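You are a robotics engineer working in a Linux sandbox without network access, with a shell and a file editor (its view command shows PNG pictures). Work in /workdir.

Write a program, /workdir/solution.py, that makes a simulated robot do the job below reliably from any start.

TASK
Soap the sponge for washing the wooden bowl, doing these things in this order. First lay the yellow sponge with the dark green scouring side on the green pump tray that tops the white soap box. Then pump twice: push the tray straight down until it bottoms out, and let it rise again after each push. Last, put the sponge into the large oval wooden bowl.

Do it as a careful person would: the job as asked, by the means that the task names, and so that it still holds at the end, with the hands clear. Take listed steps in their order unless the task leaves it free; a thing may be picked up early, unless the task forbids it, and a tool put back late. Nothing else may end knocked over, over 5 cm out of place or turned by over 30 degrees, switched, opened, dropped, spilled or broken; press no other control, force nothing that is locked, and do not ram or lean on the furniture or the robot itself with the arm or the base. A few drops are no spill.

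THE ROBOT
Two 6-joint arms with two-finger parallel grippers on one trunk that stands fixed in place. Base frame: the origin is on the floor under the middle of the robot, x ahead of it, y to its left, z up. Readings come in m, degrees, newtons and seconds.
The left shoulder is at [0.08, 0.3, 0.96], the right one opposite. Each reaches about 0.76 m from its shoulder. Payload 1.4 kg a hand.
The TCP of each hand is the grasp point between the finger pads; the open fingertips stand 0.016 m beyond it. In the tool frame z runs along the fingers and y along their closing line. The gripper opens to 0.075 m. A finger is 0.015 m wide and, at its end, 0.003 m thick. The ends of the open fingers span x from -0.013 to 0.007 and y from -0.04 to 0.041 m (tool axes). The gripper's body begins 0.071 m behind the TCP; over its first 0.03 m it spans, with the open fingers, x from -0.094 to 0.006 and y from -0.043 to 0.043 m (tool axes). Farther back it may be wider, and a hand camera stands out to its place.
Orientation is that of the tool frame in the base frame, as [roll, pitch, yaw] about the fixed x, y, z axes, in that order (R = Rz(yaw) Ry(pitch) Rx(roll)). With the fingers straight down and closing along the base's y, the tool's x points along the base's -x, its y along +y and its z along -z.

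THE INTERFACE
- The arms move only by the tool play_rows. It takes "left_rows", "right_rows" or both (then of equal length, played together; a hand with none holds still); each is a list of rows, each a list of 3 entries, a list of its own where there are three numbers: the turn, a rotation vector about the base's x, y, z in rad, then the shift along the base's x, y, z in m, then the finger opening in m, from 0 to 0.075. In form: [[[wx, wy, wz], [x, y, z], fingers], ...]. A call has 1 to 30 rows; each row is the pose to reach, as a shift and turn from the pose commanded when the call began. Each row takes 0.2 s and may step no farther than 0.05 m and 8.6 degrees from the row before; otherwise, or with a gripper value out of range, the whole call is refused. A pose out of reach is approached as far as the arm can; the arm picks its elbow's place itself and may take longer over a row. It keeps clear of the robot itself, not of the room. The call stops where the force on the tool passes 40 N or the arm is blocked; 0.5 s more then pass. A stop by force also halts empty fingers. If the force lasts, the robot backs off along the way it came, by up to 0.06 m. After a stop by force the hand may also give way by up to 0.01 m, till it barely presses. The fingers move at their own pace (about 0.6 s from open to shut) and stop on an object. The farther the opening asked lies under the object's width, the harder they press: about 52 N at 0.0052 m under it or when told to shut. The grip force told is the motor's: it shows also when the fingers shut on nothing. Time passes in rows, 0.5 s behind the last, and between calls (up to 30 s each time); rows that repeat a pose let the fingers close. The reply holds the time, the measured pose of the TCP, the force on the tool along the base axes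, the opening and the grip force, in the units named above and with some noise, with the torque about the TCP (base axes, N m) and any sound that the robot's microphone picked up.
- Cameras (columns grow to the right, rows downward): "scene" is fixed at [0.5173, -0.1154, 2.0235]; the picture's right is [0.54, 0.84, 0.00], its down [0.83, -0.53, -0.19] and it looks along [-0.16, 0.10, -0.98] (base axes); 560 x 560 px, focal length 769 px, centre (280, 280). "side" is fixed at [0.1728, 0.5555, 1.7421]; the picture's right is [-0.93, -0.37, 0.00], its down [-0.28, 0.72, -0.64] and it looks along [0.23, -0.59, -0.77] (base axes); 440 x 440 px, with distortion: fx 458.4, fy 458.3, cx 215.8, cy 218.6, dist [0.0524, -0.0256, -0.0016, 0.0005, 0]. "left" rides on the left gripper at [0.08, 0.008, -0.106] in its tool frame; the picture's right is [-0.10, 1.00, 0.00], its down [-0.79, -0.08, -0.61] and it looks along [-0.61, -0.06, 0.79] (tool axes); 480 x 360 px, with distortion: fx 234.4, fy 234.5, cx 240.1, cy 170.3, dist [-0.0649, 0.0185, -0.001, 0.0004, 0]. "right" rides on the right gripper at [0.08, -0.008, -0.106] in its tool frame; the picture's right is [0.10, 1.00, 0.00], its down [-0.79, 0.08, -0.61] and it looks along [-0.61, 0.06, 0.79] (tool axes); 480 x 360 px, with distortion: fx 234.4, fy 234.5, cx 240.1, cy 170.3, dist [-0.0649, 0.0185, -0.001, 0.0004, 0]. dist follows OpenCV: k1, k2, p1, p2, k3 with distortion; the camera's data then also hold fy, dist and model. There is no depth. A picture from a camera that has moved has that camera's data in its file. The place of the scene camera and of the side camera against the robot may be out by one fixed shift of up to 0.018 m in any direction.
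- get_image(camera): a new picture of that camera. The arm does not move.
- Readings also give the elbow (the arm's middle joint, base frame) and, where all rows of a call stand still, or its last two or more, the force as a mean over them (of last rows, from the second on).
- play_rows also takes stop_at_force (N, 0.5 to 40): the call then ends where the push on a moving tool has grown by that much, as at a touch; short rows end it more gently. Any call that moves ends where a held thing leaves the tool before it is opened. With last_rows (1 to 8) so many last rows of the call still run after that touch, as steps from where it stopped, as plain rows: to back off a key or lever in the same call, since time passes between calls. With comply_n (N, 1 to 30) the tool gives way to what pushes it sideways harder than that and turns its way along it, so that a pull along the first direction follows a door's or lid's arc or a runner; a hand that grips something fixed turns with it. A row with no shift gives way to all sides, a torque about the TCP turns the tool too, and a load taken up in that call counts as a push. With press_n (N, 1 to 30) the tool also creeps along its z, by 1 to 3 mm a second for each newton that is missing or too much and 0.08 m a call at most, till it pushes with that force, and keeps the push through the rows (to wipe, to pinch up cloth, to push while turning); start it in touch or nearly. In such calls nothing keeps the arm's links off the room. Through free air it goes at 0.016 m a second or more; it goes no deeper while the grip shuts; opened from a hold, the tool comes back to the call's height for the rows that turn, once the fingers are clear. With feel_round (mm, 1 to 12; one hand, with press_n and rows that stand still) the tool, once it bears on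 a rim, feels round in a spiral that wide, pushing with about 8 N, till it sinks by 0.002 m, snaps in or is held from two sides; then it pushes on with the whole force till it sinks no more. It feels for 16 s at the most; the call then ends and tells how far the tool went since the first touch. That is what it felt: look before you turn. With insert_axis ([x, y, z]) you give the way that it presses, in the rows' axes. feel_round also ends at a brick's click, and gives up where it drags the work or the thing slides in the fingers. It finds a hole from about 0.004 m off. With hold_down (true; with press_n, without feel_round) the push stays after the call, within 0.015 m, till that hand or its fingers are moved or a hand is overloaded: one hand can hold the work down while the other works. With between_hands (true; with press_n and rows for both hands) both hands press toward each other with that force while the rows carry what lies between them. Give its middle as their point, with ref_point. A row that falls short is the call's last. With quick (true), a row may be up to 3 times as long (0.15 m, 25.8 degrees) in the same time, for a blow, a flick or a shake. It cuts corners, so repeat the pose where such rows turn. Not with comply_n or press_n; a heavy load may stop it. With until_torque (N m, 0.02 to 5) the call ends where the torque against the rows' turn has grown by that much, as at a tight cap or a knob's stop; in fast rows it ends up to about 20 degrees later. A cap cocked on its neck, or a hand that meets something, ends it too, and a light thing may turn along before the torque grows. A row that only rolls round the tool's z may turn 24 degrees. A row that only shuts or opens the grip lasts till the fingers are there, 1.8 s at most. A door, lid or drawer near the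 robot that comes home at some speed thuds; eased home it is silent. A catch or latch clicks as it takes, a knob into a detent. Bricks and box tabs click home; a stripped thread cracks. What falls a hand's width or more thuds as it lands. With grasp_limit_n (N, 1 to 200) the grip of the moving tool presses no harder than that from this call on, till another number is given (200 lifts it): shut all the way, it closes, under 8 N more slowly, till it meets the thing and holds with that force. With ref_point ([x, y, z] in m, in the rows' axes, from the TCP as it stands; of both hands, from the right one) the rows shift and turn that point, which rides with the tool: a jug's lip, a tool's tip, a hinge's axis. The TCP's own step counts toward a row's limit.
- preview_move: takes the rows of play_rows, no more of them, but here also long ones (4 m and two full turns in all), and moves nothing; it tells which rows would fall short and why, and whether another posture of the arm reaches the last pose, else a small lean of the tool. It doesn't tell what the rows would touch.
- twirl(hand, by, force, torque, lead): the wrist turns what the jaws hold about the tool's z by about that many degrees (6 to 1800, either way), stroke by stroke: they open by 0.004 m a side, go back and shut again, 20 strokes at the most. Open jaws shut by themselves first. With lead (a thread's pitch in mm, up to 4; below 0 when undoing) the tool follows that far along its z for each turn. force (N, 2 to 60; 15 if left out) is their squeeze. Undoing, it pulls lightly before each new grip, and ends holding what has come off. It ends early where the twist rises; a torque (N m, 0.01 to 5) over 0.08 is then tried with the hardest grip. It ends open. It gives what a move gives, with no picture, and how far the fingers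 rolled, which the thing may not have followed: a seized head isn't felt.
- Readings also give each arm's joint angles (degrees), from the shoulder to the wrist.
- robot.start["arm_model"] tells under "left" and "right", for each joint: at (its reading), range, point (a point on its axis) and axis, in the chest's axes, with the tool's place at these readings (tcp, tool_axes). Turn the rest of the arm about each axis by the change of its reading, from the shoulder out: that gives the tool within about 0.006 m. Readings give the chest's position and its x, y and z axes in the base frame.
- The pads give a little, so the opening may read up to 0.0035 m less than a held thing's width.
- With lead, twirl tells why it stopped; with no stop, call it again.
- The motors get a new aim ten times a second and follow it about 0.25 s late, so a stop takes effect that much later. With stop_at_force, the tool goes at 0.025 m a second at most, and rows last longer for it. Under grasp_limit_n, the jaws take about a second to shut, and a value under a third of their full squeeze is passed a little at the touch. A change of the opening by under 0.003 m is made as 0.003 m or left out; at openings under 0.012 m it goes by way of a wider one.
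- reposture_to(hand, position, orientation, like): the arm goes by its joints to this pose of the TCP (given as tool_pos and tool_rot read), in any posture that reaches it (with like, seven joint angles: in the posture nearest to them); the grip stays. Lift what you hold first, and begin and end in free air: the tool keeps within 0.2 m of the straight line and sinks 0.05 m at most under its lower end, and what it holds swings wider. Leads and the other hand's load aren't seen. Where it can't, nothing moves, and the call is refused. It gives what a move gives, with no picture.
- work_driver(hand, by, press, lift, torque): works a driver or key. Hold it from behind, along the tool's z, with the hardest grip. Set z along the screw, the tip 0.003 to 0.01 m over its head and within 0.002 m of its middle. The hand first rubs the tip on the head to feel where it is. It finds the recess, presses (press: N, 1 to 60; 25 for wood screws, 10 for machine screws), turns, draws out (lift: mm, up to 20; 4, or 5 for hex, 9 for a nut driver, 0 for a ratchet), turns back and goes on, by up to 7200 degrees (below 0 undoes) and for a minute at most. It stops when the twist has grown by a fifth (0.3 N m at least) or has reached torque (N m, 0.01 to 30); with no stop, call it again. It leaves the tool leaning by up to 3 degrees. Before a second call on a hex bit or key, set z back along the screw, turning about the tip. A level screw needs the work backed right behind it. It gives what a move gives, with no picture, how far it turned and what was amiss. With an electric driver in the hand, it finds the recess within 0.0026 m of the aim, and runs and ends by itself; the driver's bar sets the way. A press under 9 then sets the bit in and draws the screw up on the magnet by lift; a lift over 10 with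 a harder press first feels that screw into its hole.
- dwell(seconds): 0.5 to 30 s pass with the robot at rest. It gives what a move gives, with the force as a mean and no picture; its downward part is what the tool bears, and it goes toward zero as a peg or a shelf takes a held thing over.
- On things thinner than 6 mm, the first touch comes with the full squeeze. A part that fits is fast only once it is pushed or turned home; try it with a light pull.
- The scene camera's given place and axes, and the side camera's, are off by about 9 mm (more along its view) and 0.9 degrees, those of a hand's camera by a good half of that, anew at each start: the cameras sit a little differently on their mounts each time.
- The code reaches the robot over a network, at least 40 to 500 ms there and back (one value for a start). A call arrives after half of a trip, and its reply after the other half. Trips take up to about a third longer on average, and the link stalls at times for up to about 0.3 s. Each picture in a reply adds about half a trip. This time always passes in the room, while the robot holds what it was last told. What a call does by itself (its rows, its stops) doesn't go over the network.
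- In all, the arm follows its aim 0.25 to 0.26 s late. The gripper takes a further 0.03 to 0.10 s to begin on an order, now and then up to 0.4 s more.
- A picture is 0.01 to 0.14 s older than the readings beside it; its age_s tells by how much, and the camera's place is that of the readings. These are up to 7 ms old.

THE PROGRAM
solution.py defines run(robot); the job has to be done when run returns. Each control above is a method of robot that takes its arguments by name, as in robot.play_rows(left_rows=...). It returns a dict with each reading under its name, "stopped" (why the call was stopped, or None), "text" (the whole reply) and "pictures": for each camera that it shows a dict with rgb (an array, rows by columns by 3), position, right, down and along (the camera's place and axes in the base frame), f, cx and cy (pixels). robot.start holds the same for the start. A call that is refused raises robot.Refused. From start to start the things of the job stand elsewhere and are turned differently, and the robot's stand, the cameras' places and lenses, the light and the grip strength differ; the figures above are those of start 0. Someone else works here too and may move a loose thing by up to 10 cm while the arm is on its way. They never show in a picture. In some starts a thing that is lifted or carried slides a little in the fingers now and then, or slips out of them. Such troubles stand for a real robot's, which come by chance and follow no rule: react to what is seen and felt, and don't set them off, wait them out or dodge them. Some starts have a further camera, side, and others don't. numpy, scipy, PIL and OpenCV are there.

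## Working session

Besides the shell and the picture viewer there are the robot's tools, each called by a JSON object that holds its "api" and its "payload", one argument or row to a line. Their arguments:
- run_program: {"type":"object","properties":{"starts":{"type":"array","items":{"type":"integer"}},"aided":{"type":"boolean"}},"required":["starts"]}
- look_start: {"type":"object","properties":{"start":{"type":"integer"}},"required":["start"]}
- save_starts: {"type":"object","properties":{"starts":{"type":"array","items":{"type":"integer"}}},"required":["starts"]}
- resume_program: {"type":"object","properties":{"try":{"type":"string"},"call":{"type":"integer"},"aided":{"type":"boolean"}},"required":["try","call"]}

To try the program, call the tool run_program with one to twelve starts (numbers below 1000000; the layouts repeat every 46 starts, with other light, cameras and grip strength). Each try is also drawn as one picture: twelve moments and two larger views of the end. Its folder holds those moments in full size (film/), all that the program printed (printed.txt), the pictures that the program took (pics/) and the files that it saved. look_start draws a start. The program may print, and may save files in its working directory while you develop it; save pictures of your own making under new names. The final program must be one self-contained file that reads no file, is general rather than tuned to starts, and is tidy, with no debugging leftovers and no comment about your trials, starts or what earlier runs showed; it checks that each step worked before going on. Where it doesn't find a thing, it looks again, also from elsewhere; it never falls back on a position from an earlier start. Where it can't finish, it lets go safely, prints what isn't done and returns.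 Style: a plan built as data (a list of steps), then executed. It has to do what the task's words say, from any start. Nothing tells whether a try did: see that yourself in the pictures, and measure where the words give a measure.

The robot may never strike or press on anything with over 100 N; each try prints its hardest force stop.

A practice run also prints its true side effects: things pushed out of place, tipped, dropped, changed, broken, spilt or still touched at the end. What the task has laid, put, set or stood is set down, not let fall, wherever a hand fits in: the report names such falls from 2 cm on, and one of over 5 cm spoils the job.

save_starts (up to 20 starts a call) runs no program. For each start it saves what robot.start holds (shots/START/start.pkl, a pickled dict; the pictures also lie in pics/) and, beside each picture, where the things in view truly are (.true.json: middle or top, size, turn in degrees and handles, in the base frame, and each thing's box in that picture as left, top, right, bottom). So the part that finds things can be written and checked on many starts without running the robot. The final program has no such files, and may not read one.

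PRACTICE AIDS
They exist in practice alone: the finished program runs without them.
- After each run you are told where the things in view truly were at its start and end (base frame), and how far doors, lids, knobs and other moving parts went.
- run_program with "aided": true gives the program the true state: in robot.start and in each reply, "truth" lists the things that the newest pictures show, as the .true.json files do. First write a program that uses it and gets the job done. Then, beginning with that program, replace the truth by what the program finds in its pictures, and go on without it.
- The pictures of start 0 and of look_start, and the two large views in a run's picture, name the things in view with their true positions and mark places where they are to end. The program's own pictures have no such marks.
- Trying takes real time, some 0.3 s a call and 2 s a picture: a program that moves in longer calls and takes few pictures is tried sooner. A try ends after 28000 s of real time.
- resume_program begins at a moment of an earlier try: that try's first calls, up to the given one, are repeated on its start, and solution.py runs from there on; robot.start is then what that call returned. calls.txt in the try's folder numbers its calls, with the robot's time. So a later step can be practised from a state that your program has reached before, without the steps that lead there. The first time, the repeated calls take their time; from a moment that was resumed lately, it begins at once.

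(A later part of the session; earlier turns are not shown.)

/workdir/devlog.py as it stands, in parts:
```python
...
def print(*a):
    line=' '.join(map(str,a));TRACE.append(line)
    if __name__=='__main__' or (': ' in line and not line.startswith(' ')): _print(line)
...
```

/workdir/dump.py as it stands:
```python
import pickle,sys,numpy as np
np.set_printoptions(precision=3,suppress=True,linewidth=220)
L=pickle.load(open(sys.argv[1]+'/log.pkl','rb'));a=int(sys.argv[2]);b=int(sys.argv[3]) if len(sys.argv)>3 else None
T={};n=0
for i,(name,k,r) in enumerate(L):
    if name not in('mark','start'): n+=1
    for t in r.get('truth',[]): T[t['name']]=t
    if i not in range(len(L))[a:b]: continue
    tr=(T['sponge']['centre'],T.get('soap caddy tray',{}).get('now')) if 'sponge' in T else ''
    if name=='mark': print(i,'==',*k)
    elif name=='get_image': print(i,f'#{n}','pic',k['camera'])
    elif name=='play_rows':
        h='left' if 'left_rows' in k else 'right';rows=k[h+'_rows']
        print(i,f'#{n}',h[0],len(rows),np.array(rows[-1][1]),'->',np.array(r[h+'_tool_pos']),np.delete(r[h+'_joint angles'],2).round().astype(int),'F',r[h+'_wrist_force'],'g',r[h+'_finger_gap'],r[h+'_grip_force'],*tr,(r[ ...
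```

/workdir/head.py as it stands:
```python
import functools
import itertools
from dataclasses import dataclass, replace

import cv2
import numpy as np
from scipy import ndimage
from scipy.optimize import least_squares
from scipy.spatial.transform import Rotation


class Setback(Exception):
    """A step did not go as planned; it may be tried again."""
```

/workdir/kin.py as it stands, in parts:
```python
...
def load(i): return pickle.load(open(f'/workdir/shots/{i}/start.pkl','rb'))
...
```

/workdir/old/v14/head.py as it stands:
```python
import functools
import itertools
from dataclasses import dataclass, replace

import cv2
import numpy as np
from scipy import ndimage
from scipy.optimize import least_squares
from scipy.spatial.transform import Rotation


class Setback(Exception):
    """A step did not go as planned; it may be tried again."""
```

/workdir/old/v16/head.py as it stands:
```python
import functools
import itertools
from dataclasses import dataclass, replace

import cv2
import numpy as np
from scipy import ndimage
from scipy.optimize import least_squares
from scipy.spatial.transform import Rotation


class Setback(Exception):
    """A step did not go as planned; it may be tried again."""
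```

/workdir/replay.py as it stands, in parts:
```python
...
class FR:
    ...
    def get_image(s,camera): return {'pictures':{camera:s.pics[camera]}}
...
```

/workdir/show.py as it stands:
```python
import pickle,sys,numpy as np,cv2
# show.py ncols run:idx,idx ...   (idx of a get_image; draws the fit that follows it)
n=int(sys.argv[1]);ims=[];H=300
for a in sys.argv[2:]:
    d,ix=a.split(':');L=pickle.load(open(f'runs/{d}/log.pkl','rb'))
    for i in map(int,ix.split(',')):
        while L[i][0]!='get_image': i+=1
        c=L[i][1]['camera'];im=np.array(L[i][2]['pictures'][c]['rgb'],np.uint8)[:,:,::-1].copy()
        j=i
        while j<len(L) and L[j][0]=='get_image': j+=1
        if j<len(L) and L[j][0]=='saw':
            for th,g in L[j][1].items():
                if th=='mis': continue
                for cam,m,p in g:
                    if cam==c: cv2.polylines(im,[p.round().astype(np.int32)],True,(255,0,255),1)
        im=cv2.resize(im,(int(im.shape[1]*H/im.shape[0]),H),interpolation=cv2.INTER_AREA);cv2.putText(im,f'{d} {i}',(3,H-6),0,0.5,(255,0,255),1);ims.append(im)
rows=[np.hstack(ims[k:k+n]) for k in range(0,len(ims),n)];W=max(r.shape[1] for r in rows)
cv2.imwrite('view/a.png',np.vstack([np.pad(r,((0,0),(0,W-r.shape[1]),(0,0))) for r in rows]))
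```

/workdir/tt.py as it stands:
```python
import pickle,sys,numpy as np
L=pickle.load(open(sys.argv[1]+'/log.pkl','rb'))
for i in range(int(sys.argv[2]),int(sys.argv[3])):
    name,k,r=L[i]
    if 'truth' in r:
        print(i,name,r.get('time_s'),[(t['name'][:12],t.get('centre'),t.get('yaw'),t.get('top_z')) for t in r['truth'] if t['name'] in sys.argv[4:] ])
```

View /workdir/runs/022_start57/film.png

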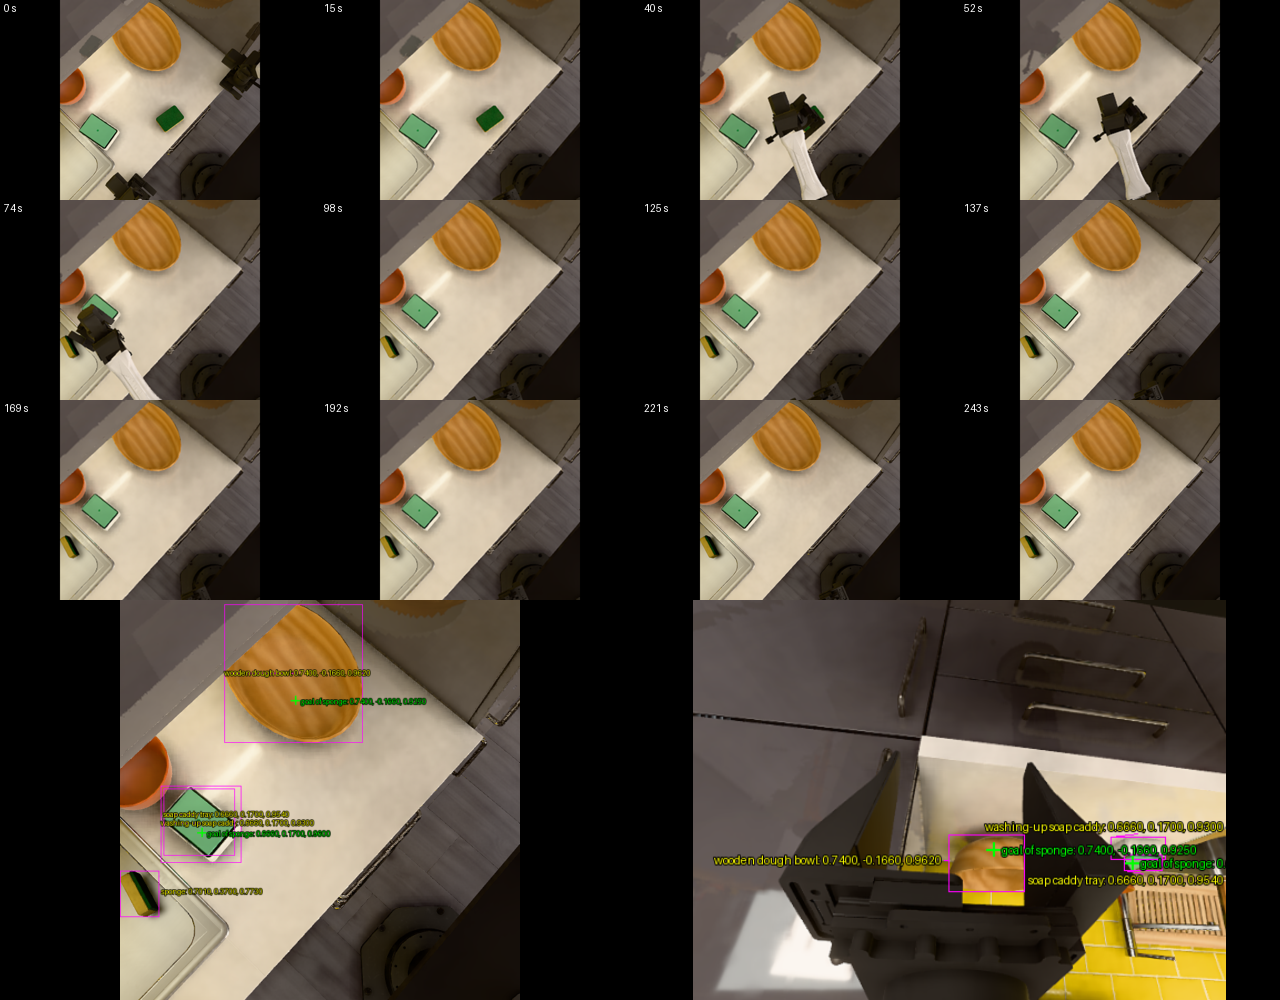

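```bash
cd /workdir && python3 tt.py runs/022_start60 40 70 sponge "washing-up soap caddy"; python3 dump.py runs/022_start60 50 70; python3 show.py 4 022_start60:41,46,52,57,61,66,74,78
```

```text
40 get_image None [('sponge', [0.462, 0.188, 1.007], None, 1.025), ('washing-up s', [0.542, 0.137, 0.93], 46.0, None)]
41 get_image None [('sponge', [0.462, 0.188, 1.007], None, 1.025), ('washing-up s', [0.542, 0.137, 0.93], 46.0, None)]
43 play_rows 60.8 [('sponge', [0.536, 0.139, 1.021], None, 1.04), ('washing-up s', [0.542, 0.137, 0.93], 46.0, None)]
44 play_rows 62.0 [('sponge', [0.535, 0.133, 1.012], None, 1.03), ('washing-up s', [0.542, 0.137, 0.93], 46.0, None)]
45 play_rows 63.6 [('sponge', [0.542, 0.135, 0.977], None, 0.995), ('washing-up s', [0.542, 0.137, 0.93], 46.0, None)]
46 get_image None [('sponge', [0.542, 0.135, 0.977], None, 0.995), ('washing-up s', [0.542, 0.137, 0.93], 46.0, None)]
48 play_rows 65.1 [('sponge', [0.543, 0.136, 1.025], None, 1.043), ('washing-up s', [0.542, 0.137, 0.93], 46.0, None)]
49 play_rows 68.2 [('sponge', [0.453, 0.182, 1.013], None, 1.031), ('washing-up s', [0.542, 0.137, 0.93], 46.0, None)]
50 play_rows 69.2 [('sponge', [0.452, 0.181, 1.02], None, 1.038), ('washing-up s', [0.542, 0.137, 0.93], 46.0, None)]
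51 get_image None [('sponge', [0.452, 0.181, 1.02], None, 1.038), ('washing-up s', [0.542, 0.137, 0.93], 46.0, None)]
52 get_image None [('sponge', [0.452, 0.181, 1.02], None, 1.038), ('washing-up s', [0.542, 0.137, 0.93], 46.0, None)]
54 play_rows 71.9 [('sponge', [0.532, 0.126, 1.018], None, 1.036), ('washing-up s', [0.542, 0.137, 0.93], 46.0, None)]
55 play_rows 73.0 [('sponge', [0.534, 0.127, 1.009], None, 1.027), ('washing-up s', [0.542, 0.137, 0.93], 46.0, None)]
56 play_rows 74.6 [('sponge', [0.543, 0.135, 0.981], None, 0.999), ('washing-up s', [0.542, 0.137, 0.93], 46.0, None)]
57 get_image None [('sponge', [0.543, 0.135, 0.981], None, 0.999), ('washing-up s', [0.542, 0.137, 0.93], 46.0, None)]
58 play_rows 76.5 [('sponge', [0.544, 0.134, 0.973], None, 0.989), ('washing-up s', [0.542, 0.137, 0.93], 46.0, None)]
59 play_rows 77.9 [('sponge', [0.542, 0.127, 0.98], None, 1.002), ('washing-up s', [0.542, 0.137, 0.93], 46.0, None)]
60 play_rows 79.2 [('sponge', [0.547, 0.107, 1.0], None, 1.027), ('washing-up s', [0.542, 0.137, 0.93], 46.0, None)]
61 get_image None [('sponge', [0.549, 0.106, 0.999], None, 1.027), ('washing-up s', [0.542, 0.137, 0.93], 46.0, None)]
64 play_rows 85.2 [('sponge', [0.618, 0.029, 0.926], None, 0.942), ('washing-up s', [0.542, 0.137, 0.93], 46.0, None)]
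65 play_rows 86.2 [('sponge', [0.618, 0.029, 0.926], None, 0.942), ('washing-up s', [0.542, 0.137, 0.93], 46.0, None)]
66 get_image None [('sponge', [0.618, 0.029, 0.926], None, 0.942), ('washing-up s', [0.542, 0.137, 0.93], 46.0, None)]
68 play_rows 89.0 [('sponge', [0.618, 0.029, 0.926], None, 0.942), ('washing-up s', [0.542, 0.137, 0.93], 46.0, None)]
69 play_rows 90.0 [('sponge', [0.618, 0.029, 0.926], None, 0.942), ('washing-up s', [0.542, 0.137, 0.93], 46.0, None)]
50 #48 l 2 [-0.002 -0.     0.008] -> [0.442 0.169 1.028] [ 40  20  87  69 131 -95] F [3.6, -2.6, 1.6] g 0.0315 16.5 [0.452, 0.181, 1.02] -0.0 
51 #49 pic left
52 #50 pic left
54 #52 l 8 [ 0.084 -0.052 -0.012] -> [0.524 0.116 1.026] [ 38  41  54  75 131 -98] F [-5.0, 4.5, -2.3] g 0.0315 16.4 [0.532, 0.126, 1.018] -0.0 
55 #53 l 3 [ 0.003  0.    -0.01 ] -> [0.526 0.117 1.018] [ 38  43  53  76 130 -98] F [-3.5, 1.6, -0.8] g 0.0315 16.1 [0.534, 0.127, 1.009] -0.0 
56 #54 l 5 [ 0.009  0.009 -0.025] -> [0.535 0.125 0.991] [ 36  43  59  69 130 -99] F [1.2, -2.5, 1.3] g 0.0315 16.5 [0.543, 0.135, 0.981] -0.0 
57 #55 pic left
58 #56 l 5 [0. 0. 0.] -> [0.534 0.126 0.988] [ 36  43  59  69 130 -99] F [-1.5, 0.7, -0.5] g 0.0745 0.1 [0.544, 0.134, 0.973] -0.0 
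59 #57 l 4 [-0.009 -0.009  0.033] -> [0.526 0.12  1.024] [ 37  44  50  79 130 -98] F [-5.3, 6.6, -2.0] g 0.0745 0.1 [0.542, 0.127, 0.98] -0.0 
60 #58 l 3 [-0.007 -0.01   0.02 ] -> [0.528 0.104 1.045] [ 39  47  39  84 129 -96] F [-10.6, 10.7, -6.9] g 0.0745 0.1 [0.547, 0.107, 1.0] -0.0 
61 #59 pic left
63 == pump the first time
64 #61 l 17 [0.003 0.013 0.026] -> [0.522 0.122 1.07 ] [ 26  30  50  72  90 -89] F [2.6, -1.8, 2.3] g 0.0 39.3 [0.618, 0.029, 0.926] -0.0 
65 #62 l 2 [ 0.009 -0.004  0.001] -> [0.531 0.117 1.07 ] [ 26  32  48  72  90 -87] F [-9.8, 4.2, -5.3] g 0.0 39.3 [0.618, 0.029, 0.926] -0.0 
66 #63 pic left
68 #65 l 6 [ 0.002  0.028 -0.035] -> [0.534 0.142 1.026] [ 24  29  64  62  91 -89] F [1.4, -0.6, -1.4] g 0.0 38.9 [0.618, 0.029, 0.926] -0.0 
69 #66 l 2 [-0.001  0.003  0.009] -> [0.534 0.147 1.035] [ 24  27  64  61  92 -90] F [3.3, -1.6, 0.0] g 0.0 39.7 [0.618, 0.029, 0.926] -0.0 
```

View /workdir/view/a.png

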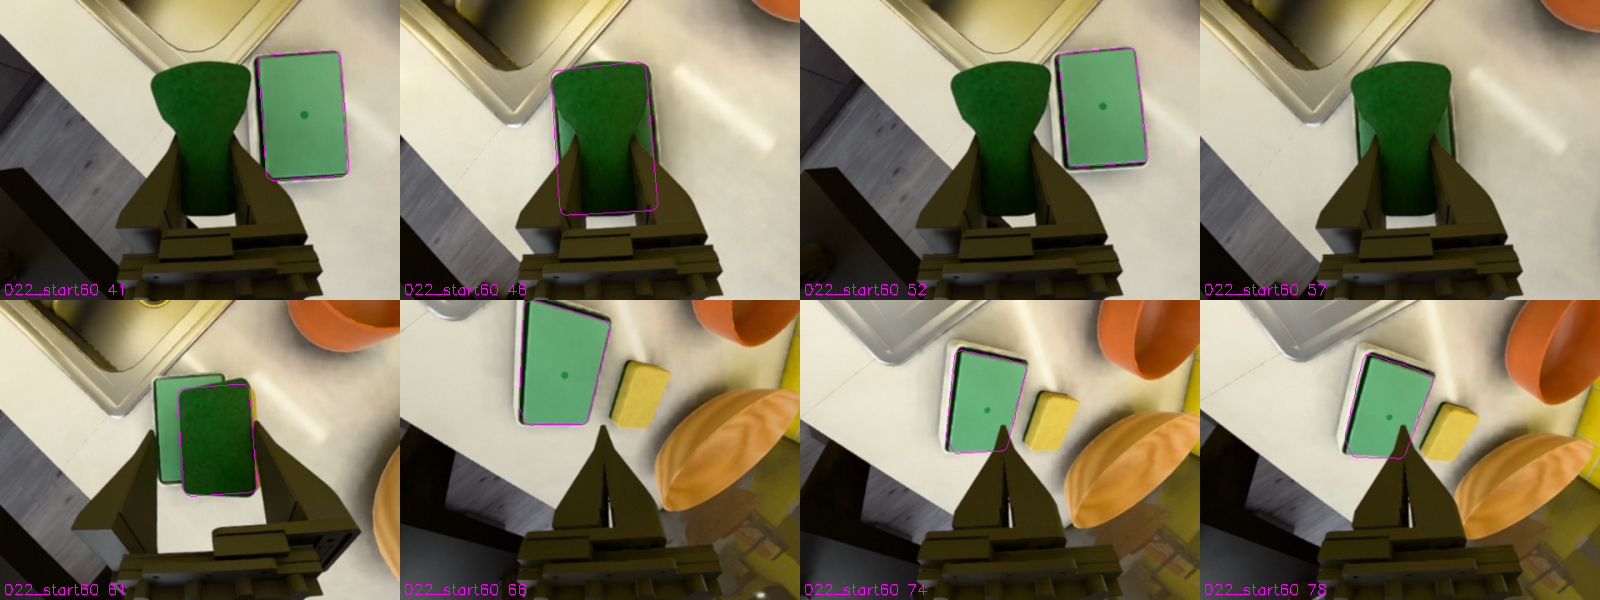

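```bash
cd /workdir && mkdir -p old/v17 && cp k_*.py head.py devlog.py solution.py old/v17/ && sed -n 30,37p runs/022_start57/calls.txt; grep -n "74.6\|76.5\|77.9" runs/022_start60/calls.txt; cat > solution.py <<'E'
def run(robot):
    def show(rep):
        print(rep.get('time_s'), rep.get('left_finger_gap'), rep.get('left_tool_pos'), [(t['name'][:8], t.get('centre'), t.get('top_z')) for t in rep['truth'] if t['name'] in ('sponge','washing-up soap caddy')])
    show(robot.start)
    for k in range(4):
        show(robot.play_rows(left_rows=[[[0,0,0],[0,0,0],0.032]]))
    show(robot.play_rows(left_rows=[[[0,0,0],[0,0,0],0.075]]*5))
    show(robot.play_rows(left_rows=[[[0,0,0],[0,0,0],0.075]]))
E
```

```text
30 64.0 s get_image
31 64.3 s get_image
32 67.0 s play_rows
33 68.3 s play_rows
34 70.1 s play_rows
35 70.3 s get_image
36 70.7 s get_image
37 72.8 s play_rows
47:47 74.6 s play_rows
49:49 76.5 s play_rows
50:50 77.9 s play_rows
134:134 277.9 s play_rows
```

{"api": "resume_program", "payload": {
  "try": "022_start57",
  "call": 36,
  "aided": true
}}

```text
start 57: the program ran to its end; ended at 78 s after 6 calls; force stops 0; side effects: soap caddy was pushed out of place; picture: runs/023_start57/film.png
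truly, at the start (base frame, m): sponge middle [0.449, 0.004, 0.926]; washing-up soap caddy middle [0.614, 0.227, 0.932], turned 9.0 degrees; soap caddy tray middle [0.614, 0.227, 0.956], slid to -0.0 (shut 0.0, open 0.008); wooden dough bowl middle [0.74, -0.166, 0.962], turned 168.0 degrees; sink cupboard right door middle [0.409, 0.401, 0.512], turned to 0.0 degrees (shut 0.0, open 105.0); linen top drawer middle [0.603, -0.056, 0.755], slid to 0.0 (shut 0.0, open 0.43)
truly, at the end (base frame, m): sponge middle [0.651, 0.255, 0.944]; washing-up soap caddy middle [0.666, 0.17, 0.93], turned 9.0 degrees; soap caddy tray middle [0.666, 0.17, 0.954], slid to -0.0 (shut 0.0, open 0.008); wooden dough bowl middle [0.74, -0.166, 0.962], turned 168.0 degrees; terracotta bowl middle [0.83, 0.19, 0.953], turned -90.0 degrees; kitchen tap lever middle [0.927, 0.329, 1.162], turned to -0.0 degrees (shut 0.0, open 48.0); linen top drawer middle [0.603, -0.056, 0.755], slid to 0.0 (shut 0.0, open 0.43); splashback socket switch middle [0.977, 0.008, 1.142], turned to -7.0 degrees (shut -7.0, open 7.0)
truly, parts that move: soap caddy tray slides from 0 (shut) to 8 (open) mm: -0 at the start, -0 to -0 on the way, -0 at the end; sink cupboard right door turns from 0 (shut) to 105 (open) degrees: 0 at the start, 0 to 0 on the way, 0 at the end; linen top drawer slides from 0 (shut) to 430 (open) mm: 0 at the start, 0 to 0 on the way, 0 at the end; splashback socket switch turns from -7 (shut) to 7 (open) degrees: -7 at the start, -7 to -7 on the way, -7 at the end; kitchen tap lever turns from 0 (shut) to 48 (open) degrees: -0 at the start, -0 to -0 on the way, -0 at the end
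70.7 0.0331 [0.6113, 0.2272, 1.0019] [('sponge', [0.616, 0.227, 0.988], 1.008), ('washing-', [0.614, 0.227, 0.932], None)]
71.8 0.0331 [0.6113, 0.2272, 1.0018] [('sponge', [0.616, 0.227, 0.988], 1.008), ('washing-', [0.614, 0.227, 0.932], None)]
72.7 0.0331 [0.6113, 0.2272, 1.0017] [('sponge', [0.616, 0.227, 0.988], 1.008), ('washing-', [0.614, 0.227, 0.932], None)]
73.7 0.0331 [0.6113, 0.2272, 1.0016] [('sponge', [0.616, 0.227, 0.988], 1.008), ('washing-', [0.614, 0.227, 0.932], None)]
74.7 0.0331 [0.6113, 0.2272, 1.0015] [('sponge', [0.616, 0.227, 0.988], 1.008), ('washing-', [0.614, 0.227, 0.932], None)]
76.6 0.0746 [0.6128, 0.227, 0.9993] [('sponge', [0.651, 0.255, 0.944], 0.977), ('washing-', [0.666, 0.17, 0.93], None)]
77.5 0.0746 [0.6128, 0.227, 0.9993] [('sponge', [0.651, 0.255, 0.944], 0.977), ('washing-', [0.666, 0.17, 0.93], None)]
```

```bash
cd /workdir && python3 - <<'E'
import pickle
L=pickle.load(open('runs/022_start60/log.pkl','rb'))
for i in (58,59,60): print(L[i][1])
print(L[58][2]['left_tool_rot'],L[59][2]['left_tool_rot'],L[60][2]['left_tool_rot'])
print([t for t in L[58][2]['truth'] if t['name']=='sponge'])
print([t for t in L[59][2]['truth'] if t['name']=='sponge'])
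print([t for t in L[60][2]['truth'] if t['name']=='sponge'])
E
cat > solution.py <<'E'
import numpy as np
def run(robot):
    def show(rep):
        print(rep.get('time_s'), rep.get('left_finger_gap'), rep.get('left_tool_pos'),rep.get('left_tool_rot'), [(t['name'][:8], t.get('centre'), t.get('top_z')) for t in rep['truth'] if t['name'] in ('sponge',)])
    show(robot.start)
    robot.get_image(camera='left')
    for k in range(6):
        show(robot.play_rows(left_rows=[[[0,0,0],[-0.0022,-0.0022,0.008],0.075]]))
        robot.get_image(camera='left')
E
```

```text
{'left_rows': [[[0.0, 0.0, 0.0], [0.0, 0.0, 0.0], 0.075], [[0.0, 0.0, 0.0], [0.0, 0.0, 0.0], 0.075], [[0.0, 0.0, 0.0], [0.0, 0.0, 0.0], 0.075], [[0.0, 0.0, 0.0], [0.0, 0.0, 0.0], 0.075], [[0.0, 0.0, 0.0], [0.0, 0.0, 0.0], 0.075]]}
{'left_rows': [[[0.0, 0.0, 0.0], [-0.0010684708712814794, -0.0011094948211367583, 0.004007857422359651], 0.075], [[0.0, 0.0, 0.0], [-0.004354847218525526, -0.004522051621305451, 0.016335126410210288], 0.075], [[2.775557561562892e-17, 2.116228348650608e-17, 1.2348826998422509e-17], [-0.007641223565769573, -0.007934608421474143, 0.028662395398060925], 0.075], [[2.775557561562892e-17, 2.116228348650608e-17, 1.2348826998422509e-17], [-0.008709694437051052, -0.009044103242610901, 0.032670252820420576], 0.075]]}
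{'left_rows': [[[0.0005849738123113854, -0.0005139120511962655, -6.527551541527918e-17], [-0.0015237532157185152, -0.0021869937819884444, 0.004529642701906367], 0.075], [[0.002037432724044254, -0.0017899283837182792, 4.168677759997449e-18], [-0.0053071515335118, -0.007617183205344505, 0.01577650499024319], 0.075], [[0.0026224065363556503, -0.002303840434914544, 4.3766916540387256e-17], [-0.006830904749230315, -0.00980417698733295, 0.020306147692149557], 0.075]]}
[176.6, -40.2, 48.7] [176.6, -40.0, 48.7] [172.2, -39.8, 51.6]
[{'name': 'sponge', 'centre': [0.544, 0.134, 0.973], 'corners': [[0.596, 0.147, 0.986], [0.552, 0.187, 0.96], [0.492, 0.121, 0.986], [0.536, 0.081, 0.986]], 'top_z': 0.989}]
[{'name': 'sponge', 'centre': [0.542, 0.127, 0.98], 'corners': [[0.597, 0.137, 0.975], [0.551, 0.182, 0.985], [0.488, 0.118, 0.985], [0.534, 0.073, 0.975]], 'top_z': 1.002}]
[{'name': 'sponge', 'centre': [0.547, 0.107, 1.0], 'corners': [[0.602, 0.117, 0.997], [0.555, 0.162, 0.999], [0.492, 0.098, 1.003], [0.539, 0.052, 1.001]], 'top_z': 1.027}]
```

{"api": "resume_program", "payload": {
  "try": "022_start60",
  "call": 49,
  "aided": true
}}

```text
start 60: the program ran to its end; ended at 82 s after 13 calls; force stops 0; side effects: none; picture: runs/024_start60/film.png
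truly, at the start (base frame, m): sponge middle [0.467, -0.037, 0.926]; washing-up soap caddy middle [0.542, 0.137, 0.93], turned 46.0 degrees; soap caddy tray middle [0.542, 0.137, 0.954], slid to -0.0 (shut 0.0, open 0.008); wooden dough bowl middle [0.72, -0.164, 0.962], turned -8.0 degrees; linen top drawer middle [0.603, -0.106, 0.755], slid to 0.0 (shut 0.0, open 0.43); sink cupboard right door middle [0.409, 0.351, 0.512], turned to 0.0 degrees (shut 0.0, open 105.0)
truly, at the end (base frame, m): sponge middle [0.543, 0.134, 0.973]; washing-up soap caddy middle [0.542, 0.137, 0.93], turned 46.0 degrees; soap caddy tray middle [0.542, 0.137, 0.954], slid to -0.0 (shut 0.0, open 0.008); wooden dough bowl middle [0.72, -0.164, 0.962], turned -8.0 degrees; terracotta bowl middle [0.796, 0.11, 0.953], turned -90.0 degrees; linen top drawer middle [0.603, -0.106, 0.755], slid to 0.0 (shut 0.0, open 0.43)
truly, parts that move: soap caddy tray slides from 0 (shut) to 8 (open) mm: -0 at the start, -0 to -0 on the way, -0 at the end; linen top drawer slides from 0 (shut) to 430 (open) mm: 0 at the start, 0 to 0 on the way, 0 at the end; sink cupboard right door turns from 0 (shut) to 105 (open) degrees: 0 at the start, 0 to 0 on the way, 0 at the end; linen middle drawer slides from 0 (shut) to 430 (open) mm: 0 at the start, 0 to 0 on the way, 0 at the end
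76.5 0.0745 [0.5344, 0.1258, 0.9884] [176.6, -40.2, 48.7] [('sponge', [0.544, 0.134, 0.973], 0.989)]
77.5 0.0745 [0.5323, 0.1254, 0.9945] [177.3, -40.1, 48.2] [('sponge', [0.544, 0.134, 0.973], 0.989)]
78.4 0.0745 [0.5326, 0.1249, 1.0079] [176.3, -40.2, 49.0] [('sponge', [0.544, 0.134, 0.973], 0.989)]
79.3 0.0745 [0.5293, 0.1219, 1.0151] [176.5, -40.1, 48.9] [('sponge', [0.543, 0.134, 0.973], 0.989)]
80.2 0.0745 [0.5277, 0.1208, 1.0239] [176.4, -40.0, 48.9] [('sponge', [0.543, 0.134, 0.973], 0.989)]
81.1 0.0745 [0.5253, 0.1176, 1.0311] [176.5, -39.9, 48.8] [('sponge', [0.543, 0.134, 0.973], 0.989)]
82.0 0.0745 [0.5241, 0.1173, 1.0394] [176.5, -39.9, 48.8] [('sponge', [0.543, 0.134, 0.973], 0.989)]
```

```bash
cd /workdir && ls runs/024_start60/pics | head -30; python3 - <<'E'
import cv2,glob,numpy as np
fs=sorted(glob.glob('runs/024_start60/pics/*left.png'))[-7:]
ims=[cv2.resize(cv2.imread(f)[40:300,120:380],None,fx=1.5,fy=1.5) for f in fs]
ims.append(ims[0]*0)
cv2.imwrite('view/a.png',np.vstack([np.hstack(ims[:4]),np.hstack(ims[4:])]))
E
```

```text
062_left.json
062_left.png
064_left.json
064_left.png
066_left.json
066_left.png
068_left.json
068_left.png
071_left.json
071_left.png
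073_left.json
073_left.png
075_left.json
075_left.png
```

View /workdir/view/a.png

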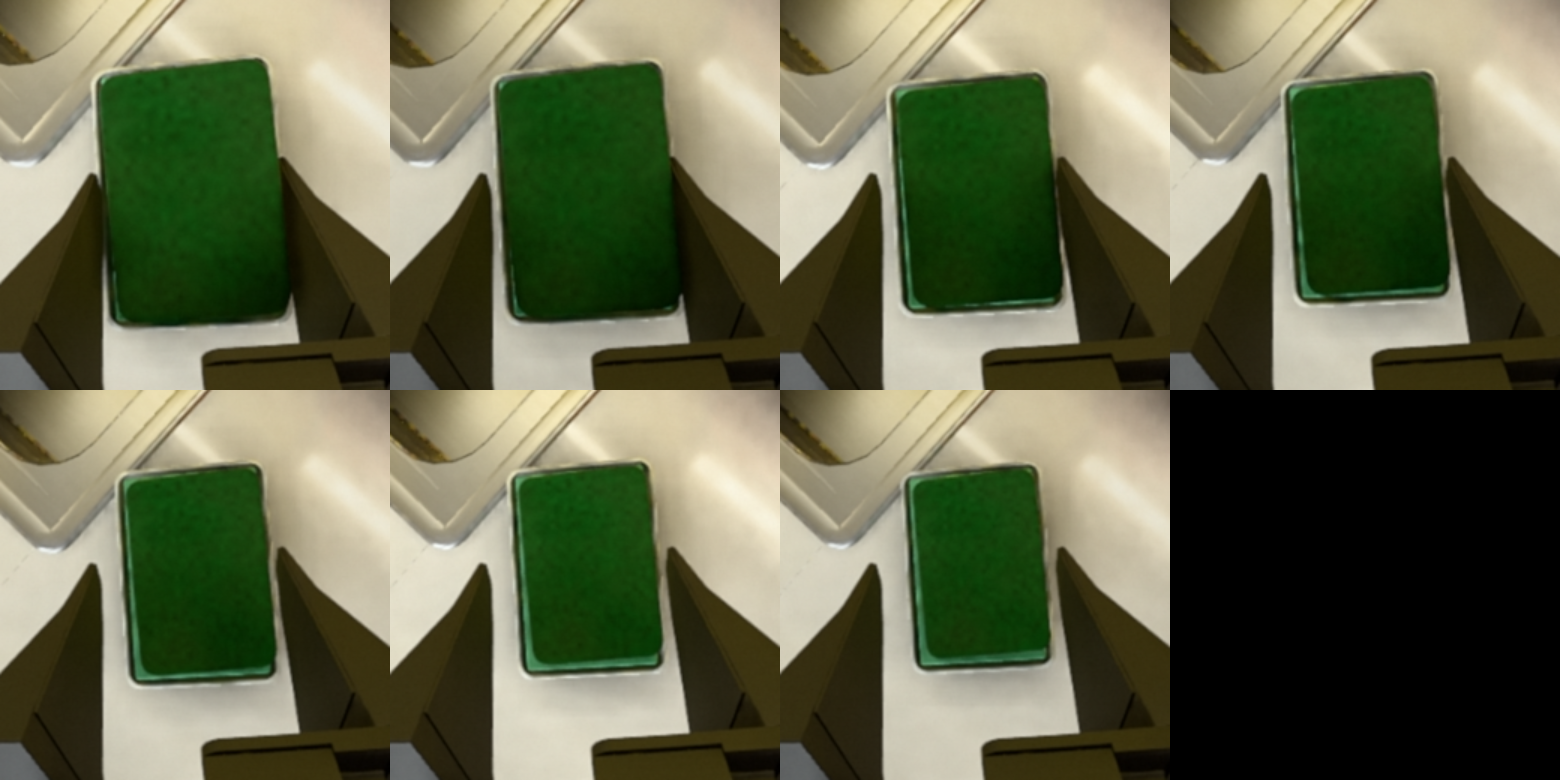

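```bash
cd /workdir && cat > solution.py <<'E'
import numpy as np
def run(robot):
    def show(rep):
        print(rep.get('time_s'), rep.get('left_finger_gap'), rep.get('left_tool_pos'),rep.get('left_tool_rot'), [(t['name'][:8], t.get('centre'), t.get('top_z')) for t in rep['truth'] if t['name'] in ('sponge',)])
        robot.get_image(camera='left');robot.get_image(camera='side') if 'side' in robot.start['pictures'] else 0
    show(robot.start)
    show(robot.play_rows(left_rows=[[[0,0,0],[0,0,0.02],0.075]]))
    show(robot.play_rows(left_rows=[[[0,0,0],[0,0,0.02],0.075]]))
    show(robot.play_rows(left_rows=[[[0,0,0],[0,0,0.02],0.075]]))
E
sed -n 48,52p runs/022_start60/calls.txt
```

```text
48 74.7 s get_image
49 76.5 s play_rows
50 77.9 s play_rows
51 79.2 s play_rows
52 79.3 s get_image
```

{"api": "resume_program", "payload": {
  "try": "022_start60",
  "call": 50,
  "aided": true
}}

```text
start 60: the program ran to its end; ended at 81 s after 7 calls; force stops 0; side effects: washing sponge is still touched; picture: runs/025_start60/film.png
truly, at the start (base frame, m): sponge middle [0.467, -0.037, 0.926]; washing-up soap caddy middle [0.542, 0.137, 0.93], turned 46.0 degrees; soap caddy tray middle [0.542, 0.137, 0.954], slid to -0.0 (shut 0.0, open 0.008); wooden dough bowl middle [0.72, -0.164, 0.962], turned -8.0 degrees; linen top drawer middle [0.603, -0.106, 0.755], slid to 0.0 (shut 0.0, open 0.43); sink cupboard right door middle [0.409, 0.351, 0.512], turned to 0.0 degrees (shut 0.0, open 105.0)
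truly, at the end (base frame, m): sponge middle [0.558, 0.114, 1.002]; washing-up soap caddy middle [0.542, 0.137, 0.93], turned 46.0 degrees; soap caddy tray middle [0.542, 0.137, 0.954], slid to -0.0 (shut 0.0, open 0.008); wooden dough bowl middle [0.72, -0.164, 0.962], turned -8.0 degrees; terracotta bowl middle [0.796, 0.11, 0.953], turned -90.0 degrees; linen top drawer middle [0.603, -0.106, 0.755], slid to 0.0 (shut 0.0, open 0.43)
truly, parts that move: soap caddy tray slides from 0 (shut) to 8 (open) mm: -0 at the start, -0 to -0 on the way, -0 at the end; linen top drawer slides from 0 (shut) to 430 (open) mm: 0 at the start, 0 to 0 on the way, 0 at the end; sink cupboard right door turns from 0 (shut) to 105 (open) degrees: 0 at the start, 0 to 0 on the way, 0 at the end
77.9 0.0745 [0.526, 0.1201, 1.024] [176.6, -40.0, 48.7] [('sponge', [0.542, 0.127, 0.98], 1.002)]
78.8 0.0745 [0.5323, 0.1159, 1.0439] [174.4, -40.1, 50.1] [('sponge', [0.55, 0.119, 0.997], 1.025)]
79.8 0.0745 [0.5406, 0.1098, 1.0568] [169.3, -40.2, 53.4] [('sponge', [0.563, 0.112, 1.009], 1.038)]
80.7 0.0745 [0.5381, 0.1125, 1.0514] [171.8, -40.2, 51.6] [('sponge', [0.555, 0.116, 1.006], 1.031)]
```

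```bash
cd /workdir && ls runs/025_start60/pics | head -30; python3 - <<'E'
import cv2,glob,numpy as np
fs=sorted(glob.glob('runs/025_start60/pics/*left.png'))[-4:]
ims=[cv2.resize(cv2.imread(f)[40:300,120:380],None,fx=1.5,fy=1.5) for f in fs]
fs=sorted(glob.glob('runs/025_start60/pics/*side.png'))[-4:]
rows=[np.hstack(ims[:4])]
if fs: rows.append(np.hstack([cv2.resize(cv2.imread(f),(390,390)) for f in fs]))
cv2.imwrite('view/a.png',np.vstack(rows))
E
```

```text
064_left.json
064_left.png
066_left.json
066_left.png
069_left.json
069_left.png
071_left.json
071_left.png
```

View /workdir/view/a.png

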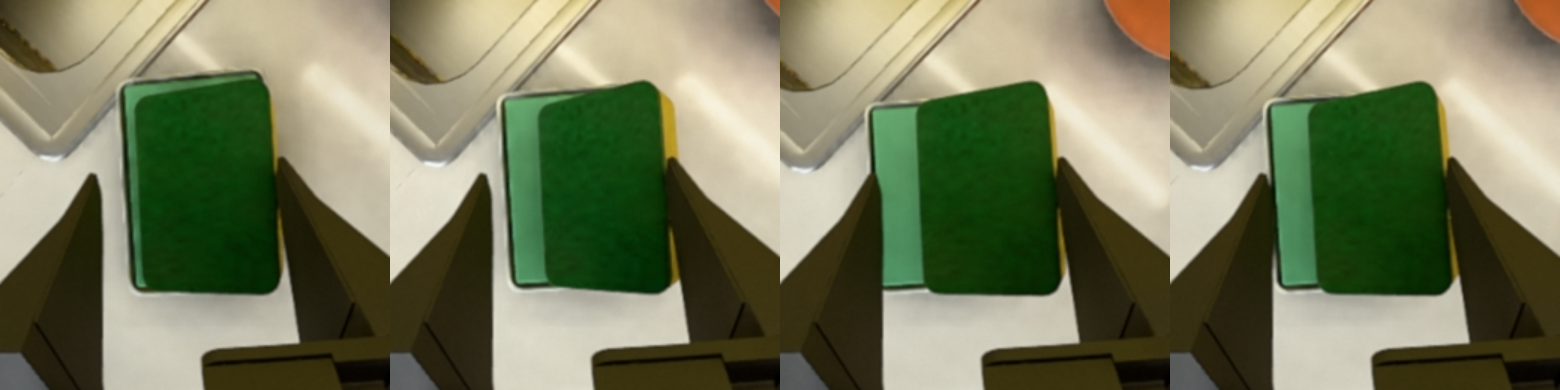

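```bash
cd /workdir && cat > hooktest.py <<'E'
import numpy as np
from scipy.spatial.transform import Rotation as R
np.set_printoptions(precision=1,suppress=True)
H='left'
def eased(count):
    t = np.arange(1, count + 1) / count
    return t - np.sin(2 * np.pi * t) / (2 * np.pi) * 0.8
def run(robot):
    S={'r':robot.start}
    def pos(): return np.array(S['r'][H+'_tool_pos'])
    def rot(): return R.from_euler('xyz',S['r'][H+'_tool_rot'],degrees=True)
    def sp():
        t=next(t for t in S['r']['truth'] if t['name']=='sponge');return np.array(t['centre']),t['top_z']
    R0=rot();p0=pos();s0=sp()[0]
    def line(goal,step,gap=0.075):
        d=goal-pos();w=(R0*rot().inv()).as_rotvec()
        S['r']=robot.play_rows(**{H+'_rows':[[list(w*k),list(d*k),gap] for k in eased(int(np.linalg.norm(d)/step)+1)]})
    z=R0.as_matrix()[:,2];y=R0.as_matrix()[:,1];y=y*[1,1,0];y/=np.linalg.norm(y);f=z*[1,1,0];f/=np.linalg.norm(f);up=np.array([0,0,1.])
    unit=lambda v:v/np.linalg.norm(v)
    ways={'out':unit(up-0.6*(z@f)*f),'up':up,'axis':-z}
    def rel(): return (sp()[0]-s0)@np.array([f,y,up]).T*1000
    side=1
    for name,step in [('out',0.01),('out',0.003),('axis',0.01),('up',0.01),('axis',0.003)]:
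        for push in (0.006,0.006,0.009,0.009):
            base=p0+(sp()[0]-s0)*[1,1,0]
            line(base+side*push*y,0.004);line(base+side*push*y,0.004)
            a=rel();p=pos()
            line(p+0.035/ways[name][2]*ways[name],step)
            hooked=sp()[0][2]>s0[2]+0.002
            print(name,step,side*push,'lat %.1f'%((p-base)@y*1000),a,rel(),'HOOKED' if hooked else '')
            if hooked:
                line(p,0.005);print('   down',rel())
                line(p-side*0.005*y,0.004);print('   aside',rel())
                line(pos()+0.035*ways['out'],0.004);print('   up',rel())
                if sp()[0][2]>s0[2]+0.002:
                    line(p,0.005);line(p,0.005,0.04);line(p,0.005,0.04);line(p,0.005);line(p,0.005);print('   pinched',rel())
                    line(pos()+0.035*ways['out'],0.004);print('   up',rel())
            if abs(rel()[2])>4: print('lost');return
            base=p0+(sp()[0]-s0)*[1,1,0]
            line(base+0.032*ways['out'],0.005);line(base+0.032*ways['out'],0.005);line(base,0.005);line(base,0.005)
            side=-1 if rel()[1]>0 else 1
E
cp hooktest.py solution.py
```

```text
(no output)
```

{"api": "resume_program", "payload": {
  "try": "022_start60",
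  "call": 49,
  "aided": true
}}

```text
start 60: the program ran to its end; ended at 228 s after 113 calls; force stops 0; side effects: none; picture: runs/026_start60/film.png
truly, at the start (base frame, m): sponge middle [0.467, -0.037, 0.926]; washing-up soap caddy middle [0.542, 0.137, 0.93], turned 46.0 degrees; soap caddy tray middle [0.542, 0.137, 0.954], slid to -0.0 (shut 0.0, open 0.008); wooden dough bowl middle [0.72, -0.164, 0.962], turned -8.0 degrees; linen top drawer middle [0.603, -0.106, 0.755], slid to 0.0 (shut 0.0, open 0.43); sink cupboard right door middle [0.409, 0.351, 0.512], turned to 0.0 degrees (shut 0.0, open 105.0)
truly, at the end (base frame, m): sponge middle [0.551, 0.154, 0.99]; washing-up soap caddy middle [0.542, 0.137, 0.93], turned 46.0 degrees; soap caddy tray middle [0.542, 0.137, 0.954], slid to -0.0 (shut 0.0, open 0.008); wooden dough bowl middle [0.72, -0.164, 0.962], turned -8.0 degrees; terracotta bowl middle [0.796, 0.11, 0.953], turned -90.0 degrees; linen top drawer middle [0.603, -0.106, 0.755], slid to 0.0 (shut 0.0, open 0.43)
truly, parts that move: soap caddy tray slides from 0 (shut) to 8 (open) mm: -0 at the start, -0 to 7.1 on the way, -0 at the end; linen top drawer slides from 0 (shut) to 430 (open) mm: 0 at the start, 0 to 0 on the way, 0 at the end; sink cupboard right door turns from 0 (shut) to 105 (open) degrees: 0 at the start, 0 to 0 on the way, 0 at the end
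out 0.01 0.006 lat 7.6 [0. 0. 0.] [0. 0. 0.] 
out 0.01 0.006 lat 5.7 [0. 0. 0.] [0. 0. 0.] 
out 0.01 0.009 lat 8.8 [0.  1.4 0. ] [-0.7  0.7  0. ] 
out 0.01 -0.009 lat -9.3 [-0.2 -7.1  0. ] [-7.3 -8.7 13. ] HOOKED
   down [-7.3 -7.3  0. ]
   aside [-7.3 -7.3  0. ]
   up [-7.3 -7.3  0. ]
out 0.003 0.006 lat 6.0 [-6.5 -6.5  0. ] [-6.5 -6.5  0. ] 
out 0.003 0.006 lat 7.0 [-5.8 -5.8  0. ] [-5.8 -5.8  0. ] 
out 0.003 0.009 lat 8.5 [-6.5 -5.1  0. ] [-6.5 -3.7  0. ] 
out 0.003 0.009 lat 8.6 [-5.7 -3.   0. ] [-5.7 -3.   0. ] 
axis 0.01 0.006 lat 6.6 [-6.4 -2.3  0. ] [-6.4 -2.3  0. ] 
axis 0.01 0.006 lat 6.3 [-6.5 -3.7  0. ] [-6.5 -3.7  0. ] 
axis 0.01 0.009 lat 9.2 [-6.4 -2.3  0. ] [-6.4 -2.3  0. ] 
axis 0.01 0.009 lat 9.0 [-6.4 -2.3  0. ] [-6.4 -2.3  0. ] 
up 0.01 0.006 lat 5.8 [-6.4 -2.3  0. ] [-6.4 -2.3  0. ] 
up 0.01 0.006 lat 5.7 [-6.4 -2.3  0. ] [-6.4 -2.3  0. ] 
up 0.01 0.009 lat 10.2 [ 13.6 -19.4  17. ] [ 13.6 -19.4  17. ] HOOKED
   down [ 13.6 -19.4  16. ]
   aside [ 13.6 -19.4  17. ]
   up [ 13.6 -19.4  17. ]
   pinched [18.8 -8.7 17. ]
   up [18.8 -8.7 17. ]
lost
```

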